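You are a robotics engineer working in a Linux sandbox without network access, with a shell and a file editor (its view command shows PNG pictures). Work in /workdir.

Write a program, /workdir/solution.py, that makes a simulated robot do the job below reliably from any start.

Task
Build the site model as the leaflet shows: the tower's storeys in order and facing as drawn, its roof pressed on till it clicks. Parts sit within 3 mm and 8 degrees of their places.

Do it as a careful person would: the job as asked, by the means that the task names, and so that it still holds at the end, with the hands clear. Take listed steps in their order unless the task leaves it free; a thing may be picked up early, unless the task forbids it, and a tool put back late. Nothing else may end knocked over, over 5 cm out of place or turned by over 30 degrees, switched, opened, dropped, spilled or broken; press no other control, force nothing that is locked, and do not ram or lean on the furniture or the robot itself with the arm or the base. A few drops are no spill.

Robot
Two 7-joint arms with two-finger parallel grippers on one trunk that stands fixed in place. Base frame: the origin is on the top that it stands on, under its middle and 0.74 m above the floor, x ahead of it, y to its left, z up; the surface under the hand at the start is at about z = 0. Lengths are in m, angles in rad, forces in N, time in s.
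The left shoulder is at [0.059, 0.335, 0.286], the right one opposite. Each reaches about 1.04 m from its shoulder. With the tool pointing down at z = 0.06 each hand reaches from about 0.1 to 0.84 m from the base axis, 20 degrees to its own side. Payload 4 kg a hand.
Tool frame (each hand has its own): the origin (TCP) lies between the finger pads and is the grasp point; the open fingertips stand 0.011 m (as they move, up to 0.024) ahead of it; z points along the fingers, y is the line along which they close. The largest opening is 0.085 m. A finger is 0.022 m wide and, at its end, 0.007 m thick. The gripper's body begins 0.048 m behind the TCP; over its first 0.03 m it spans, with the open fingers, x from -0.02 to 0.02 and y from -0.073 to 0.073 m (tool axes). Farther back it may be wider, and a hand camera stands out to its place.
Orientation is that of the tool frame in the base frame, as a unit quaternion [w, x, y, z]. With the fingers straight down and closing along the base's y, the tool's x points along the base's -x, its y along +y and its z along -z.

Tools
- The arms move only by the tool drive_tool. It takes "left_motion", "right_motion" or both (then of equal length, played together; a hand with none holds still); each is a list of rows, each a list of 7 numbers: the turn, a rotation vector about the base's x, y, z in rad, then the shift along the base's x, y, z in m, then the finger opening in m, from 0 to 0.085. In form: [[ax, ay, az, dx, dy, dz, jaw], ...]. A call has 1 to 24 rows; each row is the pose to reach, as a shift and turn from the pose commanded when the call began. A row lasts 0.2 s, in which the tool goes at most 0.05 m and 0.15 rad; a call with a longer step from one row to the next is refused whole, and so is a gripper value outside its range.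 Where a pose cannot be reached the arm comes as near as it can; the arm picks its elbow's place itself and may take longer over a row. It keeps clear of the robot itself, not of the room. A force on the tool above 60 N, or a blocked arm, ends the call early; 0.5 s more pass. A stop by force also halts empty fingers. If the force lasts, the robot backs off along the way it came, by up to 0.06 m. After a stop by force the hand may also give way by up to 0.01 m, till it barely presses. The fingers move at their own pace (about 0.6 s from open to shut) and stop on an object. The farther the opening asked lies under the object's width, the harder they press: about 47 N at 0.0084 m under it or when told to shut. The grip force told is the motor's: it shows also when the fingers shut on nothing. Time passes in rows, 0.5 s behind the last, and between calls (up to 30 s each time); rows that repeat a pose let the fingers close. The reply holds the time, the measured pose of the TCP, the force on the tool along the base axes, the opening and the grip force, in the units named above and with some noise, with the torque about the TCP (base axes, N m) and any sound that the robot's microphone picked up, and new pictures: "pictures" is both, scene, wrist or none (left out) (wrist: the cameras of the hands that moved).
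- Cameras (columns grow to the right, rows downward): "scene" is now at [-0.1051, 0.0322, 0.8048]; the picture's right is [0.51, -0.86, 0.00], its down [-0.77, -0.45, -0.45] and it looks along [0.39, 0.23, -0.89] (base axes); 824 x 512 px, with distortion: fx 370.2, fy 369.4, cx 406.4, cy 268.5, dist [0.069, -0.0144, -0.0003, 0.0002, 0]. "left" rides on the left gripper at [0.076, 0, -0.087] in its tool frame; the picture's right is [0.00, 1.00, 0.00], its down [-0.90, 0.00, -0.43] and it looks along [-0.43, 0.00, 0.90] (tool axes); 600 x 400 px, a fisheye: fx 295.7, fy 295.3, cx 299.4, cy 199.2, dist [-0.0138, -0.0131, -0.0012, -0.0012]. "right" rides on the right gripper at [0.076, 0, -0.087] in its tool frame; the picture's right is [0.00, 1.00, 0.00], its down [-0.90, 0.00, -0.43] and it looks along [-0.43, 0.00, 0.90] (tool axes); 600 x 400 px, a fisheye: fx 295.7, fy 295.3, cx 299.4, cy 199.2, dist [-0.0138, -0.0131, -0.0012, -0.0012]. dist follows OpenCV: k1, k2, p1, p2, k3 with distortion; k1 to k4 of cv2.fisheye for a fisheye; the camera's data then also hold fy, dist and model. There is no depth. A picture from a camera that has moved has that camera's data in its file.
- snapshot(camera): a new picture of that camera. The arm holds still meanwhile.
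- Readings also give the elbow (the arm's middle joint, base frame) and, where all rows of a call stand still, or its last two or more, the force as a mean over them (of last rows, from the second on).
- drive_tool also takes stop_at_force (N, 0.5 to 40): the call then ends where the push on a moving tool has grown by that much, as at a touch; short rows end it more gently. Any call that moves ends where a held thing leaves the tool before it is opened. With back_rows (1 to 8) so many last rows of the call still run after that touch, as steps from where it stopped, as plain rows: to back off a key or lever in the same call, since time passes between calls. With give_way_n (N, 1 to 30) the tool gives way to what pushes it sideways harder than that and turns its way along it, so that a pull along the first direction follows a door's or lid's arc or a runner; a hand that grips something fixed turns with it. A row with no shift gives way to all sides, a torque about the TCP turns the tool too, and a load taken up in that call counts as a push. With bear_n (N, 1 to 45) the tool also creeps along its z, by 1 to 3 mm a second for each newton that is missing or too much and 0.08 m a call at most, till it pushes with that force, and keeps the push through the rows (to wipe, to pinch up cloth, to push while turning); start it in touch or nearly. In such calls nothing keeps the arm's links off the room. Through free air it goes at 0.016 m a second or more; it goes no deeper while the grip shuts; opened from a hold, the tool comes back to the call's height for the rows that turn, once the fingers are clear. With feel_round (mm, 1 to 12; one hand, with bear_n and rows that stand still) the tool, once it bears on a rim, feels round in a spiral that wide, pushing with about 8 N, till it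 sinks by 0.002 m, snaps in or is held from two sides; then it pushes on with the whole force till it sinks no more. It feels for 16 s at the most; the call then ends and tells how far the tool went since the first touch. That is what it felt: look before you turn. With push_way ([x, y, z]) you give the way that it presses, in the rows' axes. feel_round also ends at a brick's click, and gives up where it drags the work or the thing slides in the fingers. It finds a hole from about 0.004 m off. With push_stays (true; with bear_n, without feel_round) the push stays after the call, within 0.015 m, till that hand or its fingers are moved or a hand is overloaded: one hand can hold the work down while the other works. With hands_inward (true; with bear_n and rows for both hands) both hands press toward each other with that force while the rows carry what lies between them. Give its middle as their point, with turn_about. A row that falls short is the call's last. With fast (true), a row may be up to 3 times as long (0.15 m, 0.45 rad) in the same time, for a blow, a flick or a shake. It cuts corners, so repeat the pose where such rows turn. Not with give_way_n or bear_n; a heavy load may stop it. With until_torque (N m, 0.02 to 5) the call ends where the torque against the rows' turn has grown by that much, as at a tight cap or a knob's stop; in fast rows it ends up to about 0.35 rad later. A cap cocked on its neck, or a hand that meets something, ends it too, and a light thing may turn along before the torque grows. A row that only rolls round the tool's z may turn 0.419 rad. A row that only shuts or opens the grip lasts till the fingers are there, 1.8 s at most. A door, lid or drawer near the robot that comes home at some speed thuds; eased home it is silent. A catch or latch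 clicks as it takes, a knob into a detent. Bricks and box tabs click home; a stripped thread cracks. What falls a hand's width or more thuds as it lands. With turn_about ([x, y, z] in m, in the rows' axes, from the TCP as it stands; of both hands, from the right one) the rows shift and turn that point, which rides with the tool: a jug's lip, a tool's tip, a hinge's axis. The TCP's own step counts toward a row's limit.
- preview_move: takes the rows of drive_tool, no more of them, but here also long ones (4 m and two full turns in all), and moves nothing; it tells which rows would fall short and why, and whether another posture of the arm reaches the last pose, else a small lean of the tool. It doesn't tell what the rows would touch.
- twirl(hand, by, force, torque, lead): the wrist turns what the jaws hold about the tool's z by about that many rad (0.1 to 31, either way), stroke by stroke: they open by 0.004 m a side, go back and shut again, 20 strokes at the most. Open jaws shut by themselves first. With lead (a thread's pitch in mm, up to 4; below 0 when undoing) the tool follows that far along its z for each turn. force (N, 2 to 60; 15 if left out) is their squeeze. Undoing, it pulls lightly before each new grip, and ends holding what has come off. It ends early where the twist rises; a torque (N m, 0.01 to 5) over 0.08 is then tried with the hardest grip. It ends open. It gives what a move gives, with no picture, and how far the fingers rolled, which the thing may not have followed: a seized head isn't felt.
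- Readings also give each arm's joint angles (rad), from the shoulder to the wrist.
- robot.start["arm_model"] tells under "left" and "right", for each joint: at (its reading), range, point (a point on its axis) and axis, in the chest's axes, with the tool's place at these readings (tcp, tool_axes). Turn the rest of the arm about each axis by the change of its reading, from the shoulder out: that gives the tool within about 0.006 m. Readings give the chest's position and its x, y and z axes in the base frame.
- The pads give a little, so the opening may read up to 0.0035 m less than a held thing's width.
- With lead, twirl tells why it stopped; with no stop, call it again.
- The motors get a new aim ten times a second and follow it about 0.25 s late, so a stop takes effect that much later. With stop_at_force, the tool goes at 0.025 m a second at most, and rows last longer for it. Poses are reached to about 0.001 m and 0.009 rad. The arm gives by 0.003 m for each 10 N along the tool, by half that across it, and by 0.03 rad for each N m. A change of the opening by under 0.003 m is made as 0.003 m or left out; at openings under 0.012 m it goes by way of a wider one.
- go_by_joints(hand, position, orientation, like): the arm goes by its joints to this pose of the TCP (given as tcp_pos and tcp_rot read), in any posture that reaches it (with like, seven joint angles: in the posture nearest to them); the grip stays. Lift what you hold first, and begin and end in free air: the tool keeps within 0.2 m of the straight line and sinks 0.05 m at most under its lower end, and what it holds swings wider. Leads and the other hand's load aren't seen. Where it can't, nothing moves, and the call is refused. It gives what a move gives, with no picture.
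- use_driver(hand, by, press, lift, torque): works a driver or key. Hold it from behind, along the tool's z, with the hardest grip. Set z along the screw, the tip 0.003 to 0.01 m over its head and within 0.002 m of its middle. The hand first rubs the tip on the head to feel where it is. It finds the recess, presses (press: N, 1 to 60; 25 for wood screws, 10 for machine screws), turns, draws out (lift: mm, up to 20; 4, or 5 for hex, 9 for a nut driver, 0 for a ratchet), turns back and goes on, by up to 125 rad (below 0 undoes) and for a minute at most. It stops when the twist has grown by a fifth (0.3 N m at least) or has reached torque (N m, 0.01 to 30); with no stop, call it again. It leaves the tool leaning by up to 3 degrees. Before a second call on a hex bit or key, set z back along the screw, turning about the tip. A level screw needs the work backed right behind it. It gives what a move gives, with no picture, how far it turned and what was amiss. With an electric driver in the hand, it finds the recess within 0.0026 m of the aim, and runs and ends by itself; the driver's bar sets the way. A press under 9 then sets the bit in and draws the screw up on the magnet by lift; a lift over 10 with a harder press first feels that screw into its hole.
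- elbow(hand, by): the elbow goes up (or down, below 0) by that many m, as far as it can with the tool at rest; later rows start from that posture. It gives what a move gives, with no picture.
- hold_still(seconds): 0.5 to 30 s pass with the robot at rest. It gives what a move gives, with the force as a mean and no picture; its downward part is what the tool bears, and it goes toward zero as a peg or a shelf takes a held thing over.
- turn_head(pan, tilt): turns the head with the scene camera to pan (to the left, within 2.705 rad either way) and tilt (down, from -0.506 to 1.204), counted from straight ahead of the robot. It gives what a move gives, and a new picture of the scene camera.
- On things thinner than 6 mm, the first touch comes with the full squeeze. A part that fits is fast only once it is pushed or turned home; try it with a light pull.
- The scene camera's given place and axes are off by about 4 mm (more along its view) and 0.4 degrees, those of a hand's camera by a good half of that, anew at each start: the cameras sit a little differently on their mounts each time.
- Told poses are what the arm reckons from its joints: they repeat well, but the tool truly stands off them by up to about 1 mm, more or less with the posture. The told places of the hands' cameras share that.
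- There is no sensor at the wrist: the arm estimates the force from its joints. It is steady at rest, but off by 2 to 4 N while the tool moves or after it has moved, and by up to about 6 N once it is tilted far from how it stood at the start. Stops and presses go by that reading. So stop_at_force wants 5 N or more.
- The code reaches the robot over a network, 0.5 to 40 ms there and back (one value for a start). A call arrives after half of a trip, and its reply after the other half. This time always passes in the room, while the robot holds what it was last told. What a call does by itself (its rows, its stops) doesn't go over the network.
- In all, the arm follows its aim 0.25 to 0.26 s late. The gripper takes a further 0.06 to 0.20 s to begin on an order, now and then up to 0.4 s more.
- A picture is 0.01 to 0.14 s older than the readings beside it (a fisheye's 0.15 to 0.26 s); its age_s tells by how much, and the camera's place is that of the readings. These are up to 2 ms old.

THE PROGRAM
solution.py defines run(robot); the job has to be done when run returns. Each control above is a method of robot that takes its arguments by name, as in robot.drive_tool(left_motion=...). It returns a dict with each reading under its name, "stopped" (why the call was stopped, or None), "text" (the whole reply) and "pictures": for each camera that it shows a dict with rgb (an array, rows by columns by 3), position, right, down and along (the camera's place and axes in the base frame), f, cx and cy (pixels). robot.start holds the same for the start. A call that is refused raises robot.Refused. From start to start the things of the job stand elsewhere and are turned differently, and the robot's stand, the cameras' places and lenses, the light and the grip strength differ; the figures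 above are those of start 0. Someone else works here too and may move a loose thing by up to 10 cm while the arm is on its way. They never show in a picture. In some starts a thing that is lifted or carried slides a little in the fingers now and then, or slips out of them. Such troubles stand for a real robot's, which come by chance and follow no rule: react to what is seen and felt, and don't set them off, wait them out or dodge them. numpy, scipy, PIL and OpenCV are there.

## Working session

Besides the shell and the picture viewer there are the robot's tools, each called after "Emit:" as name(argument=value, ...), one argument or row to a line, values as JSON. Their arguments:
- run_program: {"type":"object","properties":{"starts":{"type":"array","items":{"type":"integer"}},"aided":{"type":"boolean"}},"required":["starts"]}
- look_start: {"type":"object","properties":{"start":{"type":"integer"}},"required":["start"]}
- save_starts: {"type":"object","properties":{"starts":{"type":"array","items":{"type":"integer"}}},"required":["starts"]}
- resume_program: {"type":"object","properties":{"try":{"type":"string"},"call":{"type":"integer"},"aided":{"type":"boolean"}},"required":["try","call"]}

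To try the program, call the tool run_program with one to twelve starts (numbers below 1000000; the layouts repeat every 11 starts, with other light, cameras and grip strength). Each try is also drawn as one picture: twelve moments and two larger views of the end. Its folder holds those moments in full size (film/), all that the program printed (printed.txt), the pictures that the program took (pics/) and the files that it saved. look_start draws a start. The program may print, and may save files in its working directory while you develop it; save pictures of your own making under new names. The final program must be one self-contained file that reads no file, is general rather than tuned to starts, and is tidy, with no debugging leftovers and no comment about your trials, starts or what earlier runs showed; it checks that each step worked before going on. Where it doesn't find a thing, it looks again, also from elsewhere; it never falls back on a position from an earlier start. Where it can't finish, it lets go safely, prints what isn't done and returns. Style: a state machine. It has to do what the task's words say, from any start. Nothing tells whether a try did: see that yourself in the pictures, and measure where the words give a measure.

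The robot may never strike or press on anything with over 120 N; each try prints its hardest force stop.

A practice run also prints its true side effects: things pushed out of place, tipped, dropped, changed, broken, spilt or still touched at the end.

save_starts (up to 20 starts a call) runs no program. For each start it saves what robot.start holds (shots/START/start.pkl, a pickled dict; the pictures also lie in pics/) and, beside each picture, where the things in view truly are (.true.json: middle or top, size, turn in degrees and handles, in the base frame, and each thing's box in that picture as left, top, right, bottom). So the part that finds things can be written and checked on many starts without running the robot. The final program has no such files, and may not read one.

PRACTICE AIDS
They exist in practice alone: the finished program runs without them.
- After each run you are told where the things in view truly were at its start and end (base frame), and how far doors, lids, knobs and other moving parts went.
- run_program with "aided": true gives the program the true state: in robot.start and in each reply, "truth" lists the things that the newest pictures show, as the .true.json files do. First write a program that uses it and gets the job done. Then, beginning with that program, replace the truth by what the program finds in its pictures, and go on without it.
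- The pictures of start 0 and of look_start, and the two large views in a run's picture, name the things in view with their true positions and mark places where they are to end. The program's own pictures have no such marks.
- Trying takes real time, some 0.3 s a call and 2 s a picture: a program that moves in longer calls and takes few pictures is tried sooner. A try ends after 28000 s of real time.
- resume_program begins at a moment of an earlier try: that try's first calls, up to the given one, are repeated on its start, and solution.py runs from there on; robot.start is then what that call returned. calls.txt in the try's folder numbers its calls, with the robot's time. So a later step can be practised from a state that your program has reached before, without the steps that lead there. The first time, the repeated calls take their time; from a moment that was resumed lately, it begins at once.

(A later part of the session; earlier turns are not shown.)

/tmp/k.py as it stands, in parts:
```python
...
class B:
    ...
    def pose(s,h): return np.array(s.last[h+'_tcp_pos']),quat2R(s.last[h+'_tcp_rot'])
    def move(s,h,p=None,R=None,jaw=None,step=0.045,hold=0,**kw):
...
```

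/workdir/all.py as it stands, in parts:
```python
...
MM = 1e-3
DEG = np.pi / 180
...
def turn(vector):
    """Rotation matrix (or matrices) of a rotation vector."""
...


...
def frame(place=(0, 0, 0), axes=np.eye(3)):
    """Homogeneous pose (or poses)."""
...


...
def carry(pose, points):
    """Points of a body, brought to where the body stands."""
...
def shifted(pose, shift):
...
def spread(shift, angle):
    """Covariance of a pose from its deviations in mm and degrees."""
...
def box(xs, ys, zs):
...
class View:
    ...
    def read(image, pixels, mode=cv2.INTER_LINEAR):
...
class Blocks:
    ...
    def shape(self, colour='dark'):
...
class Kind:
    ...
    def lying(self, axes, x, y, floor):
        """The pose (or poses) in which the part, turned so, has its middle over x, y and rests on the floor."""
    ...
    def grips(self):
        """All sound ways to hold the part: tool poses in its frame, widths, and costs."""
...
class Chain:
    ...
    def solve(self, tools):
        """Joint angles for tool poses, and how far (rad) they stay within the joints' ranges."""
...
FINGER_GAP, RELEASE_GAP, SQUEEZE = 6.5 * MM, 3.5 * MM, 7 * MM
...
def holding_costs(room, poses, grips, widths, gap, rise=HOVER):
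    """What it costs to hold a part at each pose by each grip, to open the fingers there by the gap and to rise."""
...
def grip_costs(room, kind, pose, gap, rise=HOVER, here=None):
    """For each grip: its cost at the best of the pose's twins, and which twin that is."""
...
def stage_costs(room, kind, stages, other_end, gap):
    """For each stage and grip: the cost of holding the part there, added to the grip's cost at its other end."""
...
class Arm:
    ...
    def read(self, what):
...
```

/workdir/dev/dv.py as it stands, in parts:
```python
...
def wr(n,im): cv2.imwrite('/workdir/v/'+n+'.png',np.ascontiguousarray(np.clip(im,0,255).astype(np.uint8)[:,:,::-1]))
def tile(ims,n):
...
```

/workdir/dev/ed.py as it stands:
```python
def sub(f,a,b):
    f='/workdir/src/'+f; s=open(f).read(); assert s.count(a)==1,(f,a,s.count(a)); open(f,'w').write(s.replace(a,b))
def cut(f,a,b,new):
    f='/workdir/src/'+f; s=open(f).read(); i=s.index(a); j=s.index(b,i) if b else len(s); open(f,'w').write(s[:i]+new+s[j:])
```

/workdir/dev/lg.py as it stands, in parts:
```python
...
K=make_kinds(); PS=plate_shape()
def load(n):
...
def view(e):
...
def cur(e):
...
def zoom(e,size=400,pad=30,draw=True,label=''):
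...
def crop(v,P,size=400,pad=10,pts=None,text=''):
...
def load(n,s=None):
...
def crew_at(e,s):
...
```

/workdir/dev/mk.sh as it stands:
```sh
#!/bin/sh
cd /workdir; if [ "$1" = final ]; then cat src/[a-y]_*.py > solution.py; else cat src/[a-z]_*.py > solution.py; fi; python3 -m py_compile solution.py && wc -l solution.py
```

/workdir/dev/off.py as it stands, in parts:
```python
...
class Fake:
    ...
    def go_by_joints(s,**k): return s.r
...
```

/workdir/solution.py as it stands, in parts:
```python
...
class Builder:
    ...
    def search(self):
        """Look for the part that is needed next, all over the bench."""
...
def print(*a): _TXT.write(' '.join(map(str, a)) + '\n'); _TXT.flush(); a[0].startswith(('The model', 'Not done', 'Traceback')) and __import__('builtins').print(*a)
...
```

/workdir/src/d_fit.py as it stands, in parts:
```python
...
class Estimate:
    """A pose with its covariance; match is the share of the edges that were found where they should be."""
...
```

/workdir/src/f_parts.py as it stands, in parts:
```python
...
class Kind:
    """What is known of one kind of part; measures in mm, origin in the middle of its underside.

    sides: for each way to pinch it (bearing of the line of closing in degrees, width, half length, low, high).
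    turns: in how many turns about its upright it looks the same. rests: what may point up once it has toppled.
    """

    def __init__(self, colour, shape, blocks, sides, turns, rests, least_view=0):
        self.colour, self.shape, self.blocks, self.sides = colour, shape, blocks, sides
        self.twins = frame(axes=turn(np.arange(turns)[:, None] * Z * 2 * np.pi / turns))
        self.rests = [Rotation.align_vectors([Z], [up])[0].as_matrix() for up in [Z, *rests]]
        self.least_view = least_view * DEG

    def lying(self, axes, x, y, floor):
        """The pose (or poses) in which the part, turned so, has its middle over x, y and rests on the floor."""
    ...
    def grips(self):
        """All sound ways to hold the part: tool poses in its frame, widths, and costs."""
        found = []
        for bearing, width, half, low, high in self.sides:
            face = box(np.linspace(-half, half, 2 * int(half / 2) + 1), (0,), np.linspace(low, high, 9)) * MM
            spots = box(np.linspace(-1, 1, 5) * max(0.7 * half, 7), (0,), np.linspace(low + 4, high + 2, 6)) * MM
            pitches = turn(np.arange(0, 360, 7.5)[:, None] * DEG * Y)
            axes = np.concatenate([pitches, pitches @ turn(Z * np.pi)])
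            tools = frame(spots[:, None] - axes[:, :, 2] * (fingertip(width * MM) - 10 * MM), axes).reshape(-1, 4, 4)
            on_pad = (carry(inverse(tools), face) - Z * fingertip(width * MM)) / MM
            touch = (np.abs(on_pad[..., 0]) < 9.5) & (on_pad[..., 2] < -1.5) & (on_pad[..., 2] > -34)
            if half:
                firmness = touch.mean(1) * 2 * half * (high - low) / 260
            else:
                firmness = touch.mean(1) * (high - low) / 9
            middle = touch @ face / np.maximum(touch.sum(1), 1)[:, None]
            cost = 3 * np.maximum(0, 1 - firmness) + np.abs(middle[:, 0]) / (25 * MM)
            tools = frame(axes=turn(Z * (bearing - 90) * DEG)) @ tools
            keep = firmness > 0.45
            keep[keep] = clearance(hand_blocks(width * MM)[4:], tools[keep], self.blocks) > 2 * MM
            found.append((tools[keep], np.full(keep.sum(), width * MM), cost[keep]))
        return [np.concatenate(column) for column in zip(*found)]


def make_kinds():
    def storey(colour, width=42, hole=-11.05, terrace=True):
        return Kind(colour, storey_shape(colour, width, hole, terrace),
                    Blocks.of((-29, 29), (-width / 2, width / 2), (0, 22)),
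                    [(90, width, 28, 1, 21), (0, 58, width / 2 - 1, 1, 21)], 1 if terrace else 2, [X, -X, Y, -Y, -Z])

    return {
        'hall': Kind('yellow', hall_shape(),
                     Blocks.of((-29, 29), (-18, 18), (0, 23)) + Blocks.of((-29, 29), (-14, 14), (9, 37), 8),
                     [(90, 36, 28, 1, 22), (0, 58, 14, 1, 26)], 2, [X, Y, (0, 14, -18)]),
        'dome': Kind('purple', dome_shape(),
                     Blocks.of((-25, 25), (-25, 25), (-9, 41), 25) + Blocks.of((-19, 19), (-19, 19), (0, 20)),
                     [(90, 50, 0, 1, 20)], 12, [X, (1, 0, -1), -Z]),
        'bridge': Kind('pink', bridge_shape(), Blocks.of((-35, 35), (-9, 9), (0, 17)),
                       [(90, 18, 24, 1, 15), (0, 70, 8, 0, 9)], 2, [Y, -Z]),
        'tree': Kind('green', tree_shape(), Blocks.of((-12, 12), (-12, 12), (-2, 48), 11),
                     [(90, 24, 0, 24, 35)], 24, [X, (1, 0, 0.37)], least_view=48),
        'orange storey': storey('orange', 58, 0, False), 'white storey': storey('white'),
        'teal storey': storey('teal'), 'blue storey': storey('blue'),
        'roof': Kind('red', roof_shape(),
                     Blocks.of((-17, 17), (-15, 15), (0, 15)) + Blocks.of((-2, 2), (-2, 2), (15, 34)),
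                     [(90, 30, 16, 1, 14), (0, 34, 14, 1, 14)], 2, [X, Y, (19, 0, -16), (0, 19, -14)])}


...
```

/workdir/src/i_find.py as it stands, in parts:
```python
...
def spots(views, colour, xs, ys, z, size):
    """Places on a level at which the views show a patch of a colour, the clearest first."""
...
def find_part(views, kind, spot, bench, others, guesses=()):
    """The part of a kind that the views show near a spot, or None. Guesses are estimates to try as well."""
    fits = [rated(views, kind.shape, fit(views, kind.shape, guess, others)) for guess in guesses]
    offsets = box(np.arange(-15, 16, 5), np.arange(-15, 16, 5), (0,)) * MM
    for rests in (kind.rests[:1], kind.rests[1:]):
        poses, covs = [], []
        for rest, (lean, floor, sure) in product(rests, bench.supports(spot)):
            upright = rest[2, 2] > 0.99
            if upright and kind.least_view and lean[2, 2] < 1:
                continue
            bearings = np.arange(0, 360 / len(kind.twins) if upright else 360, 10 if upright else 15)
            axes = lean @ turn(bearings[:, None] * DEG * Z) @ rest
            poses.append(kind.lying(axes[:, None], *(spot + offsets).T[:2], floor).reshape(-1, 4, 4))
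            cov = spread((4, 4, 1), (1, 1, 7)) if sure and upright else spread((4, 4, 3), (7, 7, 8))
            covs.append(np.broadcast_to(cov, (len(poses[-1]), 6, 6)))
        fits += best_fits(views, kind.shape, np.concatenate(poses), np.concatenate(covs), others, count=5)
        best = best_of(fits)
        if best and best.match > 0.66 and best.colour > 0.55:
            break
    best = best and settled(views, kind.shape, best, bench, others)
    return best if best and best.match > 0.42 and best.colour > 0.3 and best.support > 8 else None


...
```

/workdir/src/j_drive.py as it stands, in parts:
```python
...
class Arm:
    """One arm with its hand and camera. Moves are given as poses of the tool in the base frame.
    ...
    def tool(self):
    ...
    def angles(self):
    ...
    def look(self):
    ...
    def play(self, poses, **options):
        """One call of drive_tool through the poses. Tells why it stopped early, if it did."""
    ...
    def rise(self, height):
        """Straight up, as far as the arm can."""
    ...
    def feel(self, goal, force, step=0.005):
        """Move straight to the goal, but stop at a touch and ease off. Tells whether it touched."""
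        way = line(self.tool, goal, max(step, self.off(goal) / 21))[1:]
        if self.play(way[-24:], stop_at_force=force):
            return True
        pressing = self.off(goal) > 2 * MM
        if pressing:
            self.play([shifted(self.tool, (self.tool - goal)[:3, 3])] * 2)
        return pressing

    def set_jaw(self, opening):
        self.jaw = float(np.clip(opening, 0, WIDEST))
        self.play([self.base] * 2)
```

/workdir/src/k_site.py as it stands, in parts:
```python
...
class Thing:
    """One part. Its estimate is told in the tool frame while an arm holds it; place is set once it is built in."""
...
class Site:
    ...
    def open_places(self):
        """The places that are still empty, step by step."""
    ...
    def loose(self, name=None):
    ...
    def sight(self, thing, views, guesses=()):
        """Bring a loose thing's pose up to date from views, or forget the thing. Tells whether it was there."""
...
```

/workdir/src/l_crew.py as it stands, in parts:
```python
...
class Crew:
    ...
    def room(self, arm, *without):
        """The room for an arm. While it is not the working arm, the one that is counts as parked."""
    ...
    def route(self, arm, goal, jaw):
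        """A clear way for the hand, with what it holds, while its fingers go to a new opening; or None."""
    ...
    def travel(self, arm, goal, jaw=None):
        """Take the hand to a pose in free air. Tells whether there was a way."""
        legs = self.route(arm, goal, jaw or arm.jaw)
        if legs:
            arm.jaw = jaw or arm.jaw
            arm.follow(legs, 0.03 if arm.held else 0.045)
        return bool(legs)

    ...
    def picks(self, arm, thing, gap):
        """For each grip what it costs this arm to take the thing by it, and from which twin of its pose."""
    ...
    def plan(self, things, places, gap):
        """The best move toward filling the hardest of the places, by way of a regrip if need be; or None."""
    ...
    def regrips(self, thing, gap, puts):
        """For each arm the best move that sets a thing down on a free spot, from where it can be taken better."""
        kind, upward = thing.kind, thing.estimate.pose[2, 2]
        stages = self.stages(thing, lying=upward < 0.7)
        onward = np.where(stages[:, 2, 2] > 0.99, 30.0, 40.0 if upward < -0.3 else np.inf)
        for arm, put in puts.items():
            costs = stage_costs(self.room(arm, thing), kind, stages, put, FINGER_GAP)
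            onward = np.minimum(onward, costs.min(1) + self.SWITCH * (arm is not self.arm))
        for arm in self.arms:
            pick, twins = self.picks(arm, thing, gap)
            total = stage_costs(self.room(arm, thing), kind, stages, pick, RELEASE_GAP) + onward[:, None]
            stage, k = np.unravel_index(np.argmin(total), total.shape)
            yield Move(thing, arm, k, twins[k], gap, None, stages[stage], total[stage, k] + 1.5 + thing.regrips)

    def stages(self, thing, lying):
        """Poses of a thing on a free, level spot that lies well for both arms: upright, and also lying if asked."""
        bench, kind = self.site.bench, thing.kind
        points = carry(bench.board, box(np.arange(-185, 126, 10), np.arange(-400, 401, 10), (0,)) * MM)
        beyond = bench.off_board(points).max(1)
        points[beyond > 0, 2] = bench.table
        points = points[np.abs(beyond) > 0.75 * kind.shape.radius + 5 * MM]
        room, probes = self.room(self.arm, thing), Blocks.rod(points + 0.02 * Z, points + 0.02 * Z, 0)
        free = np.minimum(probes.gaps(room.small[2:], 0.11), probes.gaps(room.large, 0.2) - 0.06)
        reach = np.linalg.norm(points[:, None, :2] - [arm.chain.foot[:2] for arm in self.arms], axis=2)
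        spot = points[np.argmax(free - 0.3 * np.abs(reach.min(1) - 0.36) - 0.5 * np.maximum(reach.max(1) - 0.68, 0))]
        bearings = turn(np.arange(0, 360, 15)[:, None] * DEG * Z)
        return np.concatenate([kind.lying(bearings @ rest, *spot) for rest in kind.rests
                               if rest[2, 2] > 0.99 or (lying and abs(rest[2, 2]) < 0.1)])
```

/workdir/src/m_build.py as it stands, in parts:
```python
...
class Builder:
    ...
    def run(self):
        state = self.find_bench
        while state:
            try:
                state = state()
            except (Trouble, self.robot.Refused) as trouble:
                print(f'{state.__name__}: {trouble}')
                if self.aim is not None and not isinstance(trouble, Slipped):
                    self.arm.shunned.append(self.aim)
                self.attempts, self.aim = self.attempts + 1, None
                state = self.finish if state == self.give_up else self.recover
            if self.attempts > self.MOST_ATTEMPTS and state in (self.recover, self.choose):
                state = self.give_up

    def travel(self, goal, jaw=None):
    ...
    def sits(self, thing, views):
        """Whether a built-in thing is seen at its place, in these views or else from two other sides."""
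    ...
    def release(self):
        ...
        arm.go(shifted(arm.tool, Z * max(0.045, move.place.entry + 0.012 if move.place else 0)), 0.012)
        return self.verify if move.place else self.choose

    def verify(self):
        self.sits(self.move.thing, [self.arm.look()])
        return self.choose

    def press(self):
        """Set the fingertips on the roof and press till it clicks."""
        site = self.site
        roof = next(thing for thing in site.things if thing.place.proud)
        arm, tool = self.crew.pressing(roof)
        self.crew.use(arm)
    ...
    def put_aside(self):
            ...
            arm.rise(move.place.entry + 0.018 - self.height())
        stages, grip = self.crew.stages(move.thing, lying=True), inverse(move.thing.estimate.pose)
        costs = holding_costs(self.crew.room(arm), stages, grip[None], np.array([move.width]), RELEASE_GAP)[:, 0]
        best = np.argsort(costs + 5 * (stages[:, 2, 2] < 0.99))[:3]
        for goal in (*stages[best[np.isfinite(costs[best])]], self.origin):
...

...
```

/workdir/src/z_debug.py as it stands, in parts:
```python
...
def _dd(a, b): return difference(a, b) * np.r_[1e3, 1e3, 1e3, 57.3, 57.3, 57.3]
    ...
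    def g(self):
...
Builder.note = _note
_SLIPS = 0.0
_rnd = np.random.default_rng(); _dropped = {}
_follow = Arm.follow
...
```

```bash
cd /workdir && grep -n -m1 "did not get" runs/020_start32/debug.txt; awk '/^\[(18|19|20|21|22)/{p=1} /put_aside/{c++} c>2{p=0} p' runs/020_start32/debug.txt | cut -c1-330; echo; grep -n -B12 -A8 "hardest" runs/020_start33/debug.txt | cut -c1-250
```

```text
80:carry_over: the right arm did not get through (it fell short)
[202.4] choose (cpu 6.2) >>> green right cost 3.1 w24 tilt 52 direct at [ 213. -625.   31.] up 1.00
[202.4] reach (cpu 0.9) m0.84 c0.52 q [ 2.1 -1.1  2.2  2.   1.2  1.8 -0.1]
    #46 confirm True [ 0.31  0.27  0.15  0.09 -0.09 -1.1 ] m0.77 c0.35
[219.0] grip (cpu 0.1) opening 24.0 force 23
      ~ right hand out of reach, approached as far as the arm can: row 17 (row 17: joint 1 at its end (1 is at the shoulder); short by 0.02 m and 0.052 rad)
carry_over: the right arm did not get through (it fell short)
[230.2] recover (cpu 0.0) lacking []
[230.2] put_aside (cpu 0.1) 
      ~ right hand out of reach, approached as far as the arm can: row 4 (row 4: joint 1 at its end (1 is at the shoulder); short by 0.006 m and 0.0 rad)
carry_over: the right arm did not get through (it fell short)
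[231.8] recover (cpu 0.0) lacking []
[231.8] put_aside (cpu 0.1) 
      ~ right hand out of reach, approached as far as the arm can: row 1 (row 1: joint 1 at its end (1 is at the shoulder); short by 0.025 m and 0.052 rad)
carry_over: the right arm did not get through (it fell short)
[232.6] recover (cpu 0.0) lacking []

151-[455.0] reach (cpu 0.4) m0.99 c0.91 q [-1.   0.4  0.1  2.2 -0.1  0.5 -0.3]
152-    #87 confirm True [-0.05  0.05 -0.28  0.54 -0.1  -0.34] m0.91 c0.91
153-[459.8] grip (cpu 0.1) opening 34.0 force 32
154-[466.5] carry_over (cpu 0.1)  q [-0.5  0.1 -0.4  2.2  0.   0.9  0.1]
155-    #88 aligning: [-0.47 -0.36 24.86  0.3  -0.63  0.26]  inhand [ 0.33  0.59  0.16 -0.04  0.44  0.05] m0.96
156-    #89 aligning: [ 0.22 -0.2  12.13 -0.04 -0.   -0.29]  inhand [0.5  0.45 0.38 0.11 0.4  0.01] m0.95
157-    #89 probe: [-0.38  0.1   0.73 -0.15 -0.    0.29] F [0.4, 0.0, 1.9] True
158-    #90 seated: [-0.38  0.1   0.73 -0.15 -0.    0.29] F [0.4, 0.0, 1.9] seen [-0.28  0.01  1.05 -0.14 -0.35  0.21] m0.91/0.91
159-    #91 in place red: True off [-0.54 -0.05  0.89  0.05  0.37  0.52] m0.91 s54
160-[479.2] choose (cpu 0.0) 
161-    #92 on roof: [-0.01  0.09  1.01 -0.04  0.15 -0.24] F [-0.9, 0.5, 2.6] None
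162-    #92 pressed: [-0.01  0.09  0.71 -0.05  0.02 -0.35] F [-3.9, 0.2, 15.9] None
163:      ~ heard: snap / stops so far: 1, the hardest at 60 N / stopped in row 10 (left hand): the force on the tool passed its limit at 60 N (the readings are from after the stop); the commanded pose is now the measured one
164-    #92 pressed: [ 0.79  0.19 -0.19 -0.04  0.02 -0.24] F [0.0, 0.2, 3.4] None
165:      ~ stops so far: 1, the hardest at 60 N
166-    #93 in place red: True off [ 0.2   0.03  0.36  0.13  0.25 -0.39] m0.93 s40
167-[479.2] press (cpu 0.5) 
168-[491.0] choose (cpu 0.0) 
169:      ~ stops so far: 1, the hardest at 60 N
170-    #94 in place purple: True off [ 0.66  0.95  0.21 -0.24  0.15  0.1 ] m0.75 s36
171-    #94 in place pink: True off [ 0.34 -0.09  0.08 -0.18  0.09 -0.13] m0.68 s43
172-    #94 in place green: True off [ 0.3   0.24 -0.21 -0.15  0.34  0.  ] m0.91 s11
173-    #94 in place green: True off [-0.12 -0.21 -0.09  0.09  0.02  0.  ] m0.66 s10
174-    #94 in place red: True off [-0.2   0.04  0.02  0.31 -0.06  0.03] m0.94 s40
175-    #94 in place yellow: True off [ 0.38  0.21 -0.33 -0.74 -0.28  0.18] m0.81 s35
176-    #94 in place green: True off [-0.04  0.08 -0.12 -0.    0.05 -0.  ] m0.94 s14
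177-[491.0] inspect (cpu 1.7) 
178:      ~ stops so far: 1, the hardest at 60 N
179-The model is built.
180-[492.7] finish (cpu 0.0) 
```

```bash
cd /workdir && grep -c go_by_joints solution.py; python3 - <<'E'
import re,glob,pickle
st=pickle.load(open('/workdir/shots/0/start.pkl','rb')); print(st['arm_model']['right']['range'])
for f in sorted(glob.glob('/workdir/runs/0[12][09]_*/debug.txt')):
    o={'left':[],'right':[]};arm=None
    for l in open(f):
        m=re.search(r'>>> \w+ (\w+)',l)
        if m: arm=m.group(1)
        m=re.search(r' q \[(.*)\]',l)
        if m:
            q=list(map(float,m.group(1).split())); o[arm].append('%.1f'%q[2])
    print(f[14:25],' | '.join(a[0].upper()+' '+' '.join(o[a]) for a in o))
E
grep " q \[" runs/020_start32/debug.txt | sed 's/(cpu.*q/q/'
```

```text
0
[[-3.05433, 3.05433], [-2.19911, 2.19911], [-3.05433, 3.05433], [0.03491, 2.53073], [-3.05433, 3.05433], [-2.04204, 2.04204], [-3.05433, 3.05433]]
019_start10 L -0.2 0.2 -0.0 -0.2 -0.5 -1.0 -0.2 -1.0 -1.1 -0.8 -1.0 -0.8 | R 0.7 0.7 0.5 0.8 0.6 -0.2 0.4 -0.1 0.4 -0.1 0.2 0.1 -0.1 -0.2
019_start21 L -0.2 0.3 0.0 -0.0 -0.4 -0.9 -1.1 -0.4 -0.0 -0.0 -0.3 -0.1 0.2 -0.4 | R 0.1 0.1 -0.1 0.2 0.0 0.2 0.9 -0.2 0.2 0.2 0.4 -0.6 -0.7 -0.3 -0.6 -0.6
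019_start53 L -0.1 -0.1 0.1 -0.4 0.3 -0.4 -0.3 0.4 0.0 -0.0 -0.0 -0.3 -0.3 -0.3 | R -0.1 -0.5 -0.4 -0.4 -0.1 -0.8 -0.3 -0.9 -0.8 -0.9
019_start7/ L -0.5 -0.4 -0.6 -1.2 -1.2 -1.3 -0.7 -1.1 -0.6 -1.5 | R -0.1 -0.2 -0.1 0.2 -0.0 -0.1 -0.1 0.2 0.3 -0.2 -0.2 -0.3 -0.2 0.6 0.0 0.4
019_start8/ L 0.8 0.1 0.2 -0.2 0.4 -0.2 0.5 0.1 0.5 -0.4 0.7 -0.7 -0.5 -0.8 -1.0 -0.9 -0.8 -0.9 | R -0.6 -0.6 -0.3 -0.5 -0.8 -0.4 -0.8 -0.9 -0.9 -1.0 -1.2 -0.8
019_start9/ L  | R -0.8 -1.2 -1.1 -1.1
020_start20 L -0.4 -0.4 -0.2 -0.6 -0.5 -0.5 -0.4 0.3 -0.1 -0.1 -0.2 -0.5 -0.4 -0.5 | R -0.2 -0.6 -0.5 -0.5 -0.1 -0.8 -0.2 -0.8 -0.4 -1.1 -0.9 -1.0
020_start32 L -0.4 0.1 -0.2 -0.3 | R 0.8 0.9 0.7 0.8 1.1 0.9 1.3 2.2
020_start33 L -0.1 -0.1 -0.5 -0.5 -0.4 -0.6 -0.4 -0.2 0.2 -0.3 0.5 -0.4 0.7 0.1 -0.6 0.3 -0.4 0.1 -0.4 | R -0.4 -0.3 -0.3 0.1 -0.2 -0.3 -0.1 -0.3 0.2
020_start34 L -0.7 -0.2 -0.3 -0.9 -0.7 -0.8 -0.0 -1.1 -0.3 -0.8 -0.4 -0.8 -0.9 -0.8 -0.8 -1.5 | R 0.0 -0.4 -0.3 0.1 -0.3 -0.2 -0.3 0.1 0.1 0.2
020_start35 L 0.0 0.6 -0.2 -0.4 0.5 0.5 -0.0 0.3 -0.4 -0.3 0.8 0.6 0.1 -0.7 | R 0.0 0.3 0.5 0.4 0.1 -0.1 0.8 -0.1 0.7 -0.2 0.9 0.3 0.1 0.2 -0.1 0.2
020_start9/ L -0.1 -0.1 0.1 -0.2 0.4 -0.4 -0.3 -0.2 0.5 0.1 0.0 0.1 -0.3 -0.2 -0.3 | R -0.8 -1.2 -1.1 -1.1 -1.0 -1.2 -1.1 -1.3 -1.3 -1.5
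[ 32.5] reach q [ 0.1  0.5  0.8  2.2 -0.2  0.6  1.5]
[ 51.8] carry_over q [ 0.4  0.6  0.9  2.3 -0.5  0.8  0.9]
[ 63.9] reach q [-0.5  0.7  0.7  1.9 -0.2  0.8  2. ]
[ 67.5] reach q [-0.5  0.7  0.8  2.  -0.2  0.6  1.9]
[ 77.3] carry_over q [ 0.2  0.7  1.1  2.4 -0.6  0.9  0.9]
[ 90.0] reach q [ 0.1  0.6  0.9  2.1 -0.7  0.7  1.1]
[100.0] carry_over q [ 1.8  1.   1.3  2.1 -0.9  1.  -1.3]
[113.0] reach q [ 0.9  1.  -0.4  1.1  0.4  1.5 -0.1]
[142.5] carry_over q [ 1.4  0.9  0.1  1.3 -0.3  0.6 -2.7]
[159.5] reach q [ 1.2  0.7 -0.2  1.7 -0.3  0.5 -2.1]
[175.4] carry_over q [ 1.1  1.1 -0.3  0.7 -0.1  1.1 -2. ]
[202.4] reach q [ 2.1 -1.1  2.2  2.   1.2  1.8 -0.1]
```

```bash
cd /workdir && cat > /tmp/a.py <<'E'
exec(open('/workdir/dev/lg.py').read())
L=load(20,35); e=L[-1]; C=crew_at(e,35); S=C.site
t=S.loose('roof')[0]; print(t.estimate.pose); k=t.kind
for arm in C.arms:
    pick,tw=C.picks(arm,t,FINGER_GAP); ok=np.isfinite(pick); g=k.grips[0]
    tilt=(np.arccos(-g[:,2,2])/DEG*-np.sign(g[:,2,0])).round()
    print(arm.name,'pick',ok.sum(),sorted(set(zip(k.grips[1][ok],tilt[ok]))))
    pl=S.open_places()[0][0]
    cost,goals=grip_costs(C.room(arm,t),k,S.bench.plate.pose@pl.pose,RELEASE_GAP); ok=np.isfinite(cost)
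    print('   put',sorted(set(tilt[ok&(k.grips[1]>.032)])))
print('all',sorted(set(tilt[k.grips[1]>.032])))
i=[i for i,x in enumerate(L) if x['state'] in('examine','set_down')]
wr('a',tile([zoom(L[j],300) if cur(L[j]) else crop(view(L[j]),carry([x for x in L[j]['things'] if x[0]=='roof'][0][1],k.shape.corners),300,30) for j in i[:4]],4))
E
python3 /tmp/a.py | sed 's/np.float64//g'; grep -n "def roof_shape" -A12 src/b_kit.py
```

```text
[[ 0.   -0.7  -0.71  0.3 ]
 [ 0.    0.71 -0.7  -0.03]
 [ 1.   -0.    0.    0.02]
 [ 0.    0.    0.    1.  ]]
left pick 884 [((0.03), (-142.0)), ((0.03), (-135.0)), ((0.03), (-128.0)), ((0.03), (-120.0)), ((0.03), (-113.0)), ((0.03), (-112.0)), ((0.03), (-105.0)), ((0.03), (-98.0)), ((0.03), (-97.0)), ((0.03), (-90.0)), ((0.03), (-82.0)), ((0.03), (-75.0)), ((0.03), (-68.0)), ((0.03), (-60.0)), ((0.03), (-52.0)), ((0.03), (-45.0)), ((0.03), (45.0)), ((0.03), (52.0)), ((0.03), (60.0)), ((0.03), (68.0)), ((0.03), (75.0)), ((0.03), (82.0)), ((0.03), (90.0)), ((0.03), (97.0)), ((0.03), (98.0)), ((0.03), (105.0)), ((0.03), (112.0)), ((0.03), (113.0)), ((0.03), (120.0)), ((0.03), (128.0)), ((0.03), (135.0)), ((0.03), (142.0))]
   put [(-8.0), (0.0), (8.0)]
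right pick 310 [((0.03), (82.0)), ((0.03), (90.0)), ((0.03), (97.0)), ((0.03), (98.0)), ((0.03), (105.0)), ((0.03), (112.0)), ((0.03), (113.0)), ((0.03), (120.0)), ((0.03), (128.0)), ((0.03), (135.0)), ((0.03), (142.0))]
   put [(0.0), (8.0), (15.0)]
all [(-172.0), (-165.0), (-158.0), (-150.0), (-142.0), (-135.0), (-128.0), (-120.0), (-113.0), (-112.0), (-105.0), (-98.0), (-97.0), (-90.0), (-82.0), (-75.0), (-68.0), (-60.0), (-52.0), (-45.0), (-38.0), (-30.0), (-23.0), (-22.0), (-15.0), (-8.0), (-0.0), (8.0), (15.0), (22.0), (23.0), (30.0), (38.0), (45.0), (52.0), (60.0), (68.0), (75.0), (82.0), (90.0), (97.0), (98.0), (105.0), (112.0), (113.0), (120.0), (128.0), (135.0), (142.0), (150.0), (158.0), (165.0), (172.0)]
143:def roof_shape():
144-    return Shape([('red', box((-17, 17), (-15, 15), (0, ROOF_TOP))),
145-                  ('white', lathe([(1.8, ROOF_TOP), (1, 34)], sides=12))], pitch=1.5)
146-
147-
148-# Places on the plate, in mm from the middle of its top; x runs along the river.
149-CORE, CORE_TOP = (22.0, 57.25), 117.3
150-HALL_SEAT, DOME_RING, SEAT_TOP = (45.9, -66.5), (-43.4, -85.4), 6.0
151-ABUTMENTS, ABUTMENT_TOP, PEG_TOP = ((-45.5, -28.1), (-45.5, 20.15)), 8.9, 15.7
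152-SOCKETS, SOCKET_TOP = ((-5.15, -40.3), (-56.6, 58.35), (-56.6, 100.6)), 8.3
153-PLATE_SIZE, BOARD_SIZE = (160, 240, 20.2), (250, 660, 8)
154-PLATE_TOP = (PLATE_SIZE[2] + BOARD_SIZE[2]) * MM
155-
```

View /workdir/v/a.png

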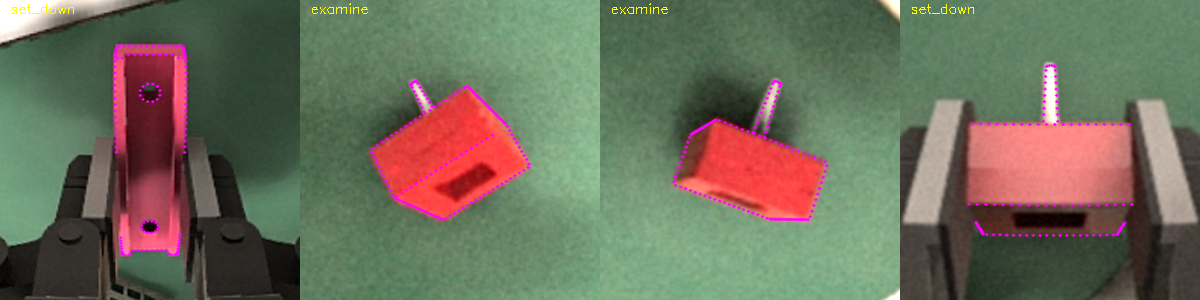

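```bash
cd /workdir && cat > dev/topple.py <<'E'
# can the planner bring every toppled rest to its place?  python3 dev/topple.py run:start kinds...
exec(open('/workdir/dev/lg.py').read())
n,s=map(int,sys.argv[1].split(':')); L=load(n,s); e=L[-1]
rnd=np.random.default_rng(int(sys.argv[2]))
for name in sys.argv[3:]:
    name=name.replace('_',' '); k=K[name]; out=[]
    for r,rest in enumerate(k.rests):
        if r==0: continue
        for rep in range(2):
            C=crew_at(e,s); S=C.site; order=[p for st in S.steps for p in st]; first=[p.kind for p in order].index(name)
            S.things=[]
            for p in order[:first]:
                t=Thing(K[p.kind],None); t.place=p; S.things.append(t)
            xy=carry(S.bench.board,(rnd.uniform(-.08,.05),rnd.choice([-1,1])*rnd.uniform(.19,.28),0))
            t=Thing(k,Estimate(k.lying(turn(Z*rnd.uniform(0,6.3))@rest,*xy),spread(1,1))); S.things.append(t); seq=''
            for step in range(5):
                m=C.plan([t],S.open_places()[0],FINGER_GAP) or C.plan([t],S.open_places()[0],RELEASE_GAP)
                if not m: seq+='NONE'; break
                seq+='%s%d'%(m.arm.name[0],m.cost)
                if m.place: break
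                seq+='>'; t.estimate.pose=m.goal; t.regrips+=1
            else: seq+='LOOP'
            out.append('%d:%s'%(r,seq))
    print(name,' '.join(out),flush=True)
E
export OMP_NUM_THREADS=1 OPENBLAS_NUM_THREADS=1; (python3 dev/topple.py 20:35 0 hall dome bridge tree roof > /tmp/s1 2>&1 &); python3 dev/topple.py 20:35 0 orange_storey white_storey blue_storey; sleep 20; cat /tmp/s1
```

```text
orange storey 1:l6>l4 1:r7>l4 2:l6>l4 2:l5 3:r6 3:r9>r6 4:r9>r6 4:l8>r6 5:l13>r6 5:l12>l5
white storey 1:r10>r8 1:r10>r8 2:l6>l4 2:r6 3:r7 3:l8>r7 4:r15>l4 4:NONE 5:l11>l5 5:r13>r5
blue storey 1:l5 1:l3 2:l8>r6 2:l8>r6 3:r12>l2 3:NONE 4:r8 4:l7>l1 5:r12>l3 5:l11>l3
hall 1:l8>r7 1:r7 2:l8>l3 2:l9>r3 3:l11>r7 3:r11>r7
dome 1:r8>l5 1:l6>l5 2:l7>l5 2:l7>l5 3:r11>l6 3:l9>l6
bridge 1:NONE 1:NONE 2:NONE 2:NONE
tree 1:l8>r5 1:l8>r5 2:l4>l1 2:r3
```

```bash
cd /workdir && python3 - <<'E'
exec(open('/workdir/dev/ed.py').read())
cut('l_crew.py','''        kind, upward = thing.kind, thing.estimate.pose[2, 2]
''','''        for arm in self.arms:
            pick, twins = self.picks''','''        kind, stages = thing.kind, self.stages(thing, toppled=not thing.estimate.upright)
        upward = stages[:, 2, 2]
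        onward = np.where(upward > 0.85, 30.0, 40.0)
        for arm, put in puts.items():
            costs = stage_costs(self.room(arm, thing), kind, stages, put, FINGER_GAP)
            onward = np.minimum(onward, costs.min(1) + self.SWITCH * (arm is not self.arm))
        onward += 4 * (upward < 0.99)
''')
sub('l_crew.py','''    def stages(self, thing, lying):
        """Poses of a thing on a free, level spot that lies well for both arms: upright, and also lying if asked."""
''','''    def stages(self, thing, toppled):
        """Poses of a thing on a free, level spot that lies well for both arms.

        They are upright; a toppled thing may also be laid on its side, or on an edge from which it rights itself.
        """
''')
cut('l_crew.py','''        return np.concatenate([kind.lying(bearings @ rest''',None,'''        rests = kind.rests[:1]
        if toppled:
            rests += [rest for rest in kind.rests if abs(rest[2, 2]) < 0.1]
            rests += list(turn(28 * DEG * np.array([X, -X, Y, -Y]))) if kind.steady else []
        return np.concatenate([kind.lying(bearings @ rest, *spot) for rest in rests])
''')
sub('f_parts.py','''        self.least_view = least_view * DEG
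''','''        self.least_view, self.steady = least_view * DEG, steady
''')
sub('f_parts.py','turns, rests, least_view=0):','turns, rests, least_view=0, steady=True):')
sub('f_parts.py','least_view=48)','least_view=48, steady=False)')
sub('f_parts.py','''what may point up once it has toppled.
''','''what may point up once it has toppled.
    least_view: from how far off its upright (degrees) the camera sees its foot. steady: whether it can stand aslant.
''')
sub('i_find.py','if upright and kind.least_view and lean[2, 2] < 1:','if upright and not kind.steady and lean[2, 2] < 1:')
sub('m_build.py','self.crew.stages(move.thing, lying=True)','self.crew.stages(move.thing, toppled=True)')
sub('m_build.py','costs + 5 * (stages[:, 2, 2] < 0.99))','costs + 8 * np.sqrt(np.abs(1 - stages[:, 2, 2])))')
sub('m_build.py','''        return self.verify if move.place else self.choose

    def verify(self):
        self.sits(self.move.thing, [self.arm.look()])
        return self.choose
''','''        return self.verify

    def verify(self):
        """See whether the part stayed as it was put."""
        thing, views = self.move.thing, [self.arm.look()]
        if thing.place:
            self.sits(thing, views)
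        else:
            self.site.sight(thing, views)
        return self.choose
''')
sub('m_build.py','''            if self.attempts > self.MOST_ATTEMPTS and state in (self.recover, self.choose):
                state = self.give_up
''','''            if state in (self.choose, self.recover) and self.attempts > self.MOST_ATTEMPTS + 4 * (state == self.recover):
                state = self.give_up
''')
sub('j_drive.py','self.play([shifted(self.tool, (self.tool - goal)[:3, 3])] * 2)','self.play([shifted(self.tool, np.clip((self.tool - goal)[:3, 3], -6 * MM, 6 * MM))] * 2)')
sub('j_drive.py','''    def set_jaw(self''','''    def raise_elbow(self):
        """The elbow wanders as the arm moves: bring it back up, where the plans have it."""
        planned = self.chain.solve(self.tool[None])[0][0]
        if abs(self.angles[2]) > 0.35 and planned[1] * np.sign(self.angles[1]) > 0.12:
            self.reading = self.robot.elbow(hand=self.name, by=0.3)
            self.base, self.samples = self.tool, 1

    def unwind(self):
        """Go up, and from there by the joints into a posture that lies well within their ranges."""
        self.rise(min(0.36 - self.tool[2, 3], 0.27))
        goal = frame(self.chain.foot + (0.3, 0, 0.45), turn(X * np.pi))
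        self.reading = self.robot.go_by_joints(
            hand=self.name, position=goal[:3, 3].tolist(), like=self.chain.solve(goal[None])[0][0].tolist(),
            orientation=np.roll(Rotation.from_matrix(goal[:3, :3]).as_quat(), 1).tolist())
        self.base, self.samples = self.tool, 1

    def set_jaw(self''')
sub('l_crew.py','''        legs = self.route(arm, goal, jaw or arm.jaw)
        if legs:''','''        arm.raise_elbow()
        if abs(arm.angles[2]) > 1.7:
            arm.unwind()
        legs = self.route(arm, goal, jaw or arm.jaw)
        if legs:''')
s=open('/workdir/src/z_debug.py').read()
s=s.replace("_SLIPS = 0.0\n","""_re = Arm.raise_elbow
def _re2(self):
    q, T, t = self.angles, self.tool, self.reading['time']; _re(self)
    if t != self.reading['time']: print('    elbow %s -> %s tool %s F %s' % (q[:3].round(1), self.angles[:3].round(1), _dd(self.tool, T).round(1), self.read('contact_force')), self.reading['stopped'] or '')
Arm.raise_elbow = _re2
_uw = Arm.unwind
def _uw2(self): print('unwind', self.name, self.angles); _uw(self); print('unwound', self.angles)
Arm.unwind = _uw2
_SLIPS = 0.0
""")
open('/workdir/src/z_debug.py','w').write(s)
E
sh dev/mk.sh; export OMP_NUM_THREADS=1 OPENBLAS_NUM_THREADS=1; (time python3 dev/topple.py 20:35 0 bridge roof tree > /tmp/s1 2>&1 &); python3 dev/topple.py 20:35 0 orange_storey white_storey blue_storey; sleep 10; cat /tmp/s1
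```

```text
2175 solution.py
orange storey 1:l9>l2 1:r8 2:l9>l2 2:l5 3:r6 3:r11>r4 4:r11>l3 4:l11>r4 5:l17>r6 5:l16>l5
white storey 1:r14>r8 1:r13>r6 2:r6 2:r6 3:r7 3:l10>r4 4:l13>l5 4:l13>l5 5:l15>l5 5:r17>r5
blue storey 1:l5 1:l3 2:l8>l2 2:l8>l1 3:r9>l1 3:l8>l1 4:r8 4:l7>l1 5:r16>l3 5:l15>l3
bridge 1:NONE 1:NONE 2:NONE 2:NONE
roof 1:l11>l3 1:r13>l3 2:r49>l13>l3 2:l12>l3 3:r15>l3 3:l13>l3 4:r15>l3 4:r16>l3
tree 1:r7>l1 1:r7>l1 2:r9 2:l7>l1
real	0m56.982s
user	0m55.244s
sys	0m1.215s
```

```bash
cd /workdir && python3 - <<'E'
exec(open('/workdir/dev/ed.py').read())
sub('f_parts.py','''                firmness = touch.mean(1) * 2 * half * (high - low) / 260
            else:
                firmness = touch.mean(1) * (high - low) / 9
''','''                firmness = touch.mean(1) * 2 * half * (high - low) / 260
            else:
                firmness = touch.mean(1) * (high - low) / 9
''')
sub('f_parts.py','keep = firmness > 0.45\n','keep = (firmness > 0.45) | (touch.mean(1) > 0.4)\n')
E
export OMP_NUM_THREADS=1 OPENBLAS_NUM_THREADS=1; (python3 dev/topple.py 20:34 1 bridge roof tree hall > /tmp/s1 2>&1 &); python3 dev/topple.py 20:35 0 bridge; python3 dev/topple.py 20:20 2 bridge white_storey dome; sleep 10; cat /tmp/s1
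```

```text
bridge 1:l21>l5 1:r50>l22>l5 2:NONE 2:NONE
bridge 1:r22>l4 1:r21>l4 2:NONE 2:NONE
white storey 1:r11>l4 1:l9>l4 2:r5 2:l6 3:r11>r4 3:r13>r6 4:l11>l4 4:l11>l4 5:l14>l3 5:r17>l4
dome 1:r8 1:l5 2:r11>l1 2:l9>l1 3:l12>l5 3:l12>l5
bridge 1:l19>l4 1:l49>l19>l4 2:NONE 2:NONE
roof 1:l11>l3 1:r13>l3 2:l12>l3 2:l12>l3 3:l14>l3 3:l14>l3 4:l14>l3 4:l18>l3
tree 1:l5>l1 1:l4 2:l2 2:l7>l1
```

```bash
cd /workdir && python3 - <<'E'
exec(open('/workdir/dev/ed.py').read())
sub('f_parts.py','''            spots = box(np.linspace(-1, 1, 5) * max(0.7 * half, 7), (0,), np.linspace(low + 4, high + 2, 6)) * MM
''','''            spots = box(np.linspace(-1, 1, 5) * max(0.7 * half, 7), (0,), np.linspace(low + 4, high + 2, 6))[:, None] * MM
''')
sub('f_parts.py','''            tools = frame(spots[:, None] - axes''','''            spots = np.where(axes[:, 2:, 2] > 0.1, spots * (1, 1, -1) + (low + high) * MM * Z, spots)
            tools = frame(spots - axes''')
E
export OMP_NUM_THREADS=1 OPENBLAS_NUM_THREADS=1; (python3 dev/topple.py 20:34 1 bridge roof blue_storey > /tmp/s1 2>&1 &); python3 dev/topple.py 20:35 0 bridge; python3 dev/topple.py 20:20 2 bridge white_storey dome; sleep 10; cat /tmp/s1; sh dev/mk.sh
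```

```text
bridge 1:l21>l5 1:r50>l22>l5 2:NONE 2:NONE
bridge 1:r22>l4 1:r21>l4 2:NONE 2:NONE
white storey 1:r11>l4 1:l9>l4 2:r5 2:l6 3:r11>r4 3:r13>r6 4:l11>l4 4:l11>l4 5:l12>l3 5:r15>l4
dome 1:r8 1:l5 2:r11>l1 2:l9>l1 3:l12>l5 3:l12>l5
bridge 1:l19>l4 1:l49>l19>l4 2:NONE 2:NONE
roof 1:l11>l3 1:r13>l3 2:l12>l3 2:l12>l3 3:l14>l3 3:l14>l3 4:l14>l3 4:l18>l3
blue storey 1:l3 1:l3 2:l3 2:l4 3:l9>l2 3:l9>l2 4:r9>l2 4:l8>l2 5:l12>l3 5:l12>l3
2176 solution.py
```

```bash
cd /workdir && cat > /tmp/a.py <<'E'
exec(open('/workdir/dev/lg.py').read())
L=load(20,35); e=L[-1]; C=crew_at(e,35); S=C.site; S.things=[]; k=K['bridge']
t=Thing(k,Estimate(k.lying(k.rests[2],.28,-.1,.008),spread(1,1))); S.things.append(t); print(t.estimate.pose)
g=k.grips[0]; tilt=(np.arccos(-g[:,2,2])/DEG*-np.sign(g[:,2,0])).round(); w=k.grips[1]>.06
print('all',sorted(set(tilt[w])))
for arm in C.arms:
    pick,tw=C.picks(arm,t,FINGER_GAP); ok=np.isfinite(pick)
    print(arm.name,'pick',ok.sum(),sorted(set(tilt[ok&w])))
    st=C.stages(t,True); c=holding_costs(C.room(arm,t),st,g[w],k.grips[1][w],RELEASE_GAP)
    print('  lying',sorted(set(tilt[w][np.isfinite(c[np.abs(st[:,2,2])<.1]).any(0)])))
E
python3 /tmp/a.py | sed 's/np.float64//g; s/[()]//g; s/\.0//g'
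```

```text
[[-1.   -0.   -0.    0.28]
 [ 0.    1.   -0.   -0.1 ]
 [ 0.    0.   -1.    03]
 [ 0.    0.    0.    1.  ]]
all [-172, -165, -158, -150, -142, -135, -128, -120, -113, -112, -105, -98, -97, -90, -82, -75, -68, -60, -52, -45, -38, -30, -23, -22, -15, -8, -0, 8, 15, 22, 23, 30, 38, 45, 52, 60, 68, 75, 82, 90, 97, 98, 105, 112, 113, 120, 128, 135, 142, 150, 158, 165, 172]
left pick 536 [-172, -165, -158, -150, -142, -0, 135, 142, 150, 158, 165, 172]
  lying [-120, -112, -105, -98, -90, -82, -75, -68, -60, 60, 68, 75, 82, 90, 98, 105, 112, 120]
right pick 508 [-172, -165, -158, -150, -142, -135, -0, 158, 165, 172]
  lying [-120, -112, -105, -98, -90, -82, -75, -68, -60, 60, 68, 75, 82, 90, 98, 105, 112, 120]
```

```bash
cd /workdir && python3 - <<'E'
exec(open('/workdir/dev/ed.py').read())
sub('l_crew.py','''        kind, stages = thing.kind, self.stages(thing, toppled=not thing.estimate.upright)
''','''        kind, tips = thing.kind, (90, 110) if thing.estimate.pose[2, 2] < -0.85 else (28, 90)
        stages = self.stages(thing, () if thing.estimate.upright else tips)
''')
cut('l_crew.py','    def stages(self, thing, toppled):','        bench, kind = self.site.bench','''    def stages(self, thing, tips):
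        """Poses of a thing on a free, level spot that lies well for both arms: upright, and tipped by these degrees.

        Let go on an edge, it settles on the nearest face.
        """
''')
cut('l_crew.py','''        rests = kind.rests[:1]''',None,'''        rests = [turn(tip * DEG * axis) for tip in tips if kind.steady or tip > 45 for axis in (X, -X, Y, -Y)]
        return np.concatenate([kind.lying(bearings @ rest, *spot) for rest in (np.eye(3), *rests)])
''')
sub('m_build.py','self.crew.stages(move.thing, toppled=True)','self.crew.stages(move.thing, (28, 90))')
E
export OMP_NUM_THREADS=1 OPENBLAS_NUM_THREADS=1; (python3 dev/topple.py 20:34 1 bridge roof blue_storey > /tmp/s1 2>&1 &); python3 dev/topple.py 20:35 0 bridge; python3 dev/topple.py 20:20 2 bridge white_storey tree; sleep 10; cat /tmp/s1; sed -i 's/^_SLIPS = 0.0/_SLIPS = 0.45/' src/z_debug.py; sh dev/mk.sh
```

```text
bridge 1:l21>l5 1:r50>l22>l5 2:r19>r7 2:l18>r7
bridge 1:r22>l4 1:r21>l4 2:l18>l7 2:r21>r9
white storey 1:r11>l4 1:l9>l4 2:r5 2:l6 3:r11>r4 3:r13>r6 4:l11>l4 4:l11>l4 5:l12>l3 5:r15>l4
tree 1:l7>l1 1:l4 2:r4 2:l2
bridge 1:l19>l4 1:l49>l19>l4 2:l15>l4 2:l15>l4
roof 1:l11>l3 1:r13>l3 2:l12>l3 2:l12>l3 3:l14>l3 3:l14>l3 4:l14>l3 4:l18>l3
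blue storey 1:l3 1:l3 2:l3 2:l4 3:l9>l2 3:l9>l2 4:r9>l2 4:l8>l2 5:l12>l3 5:l12>l3
2174 solution.py
```

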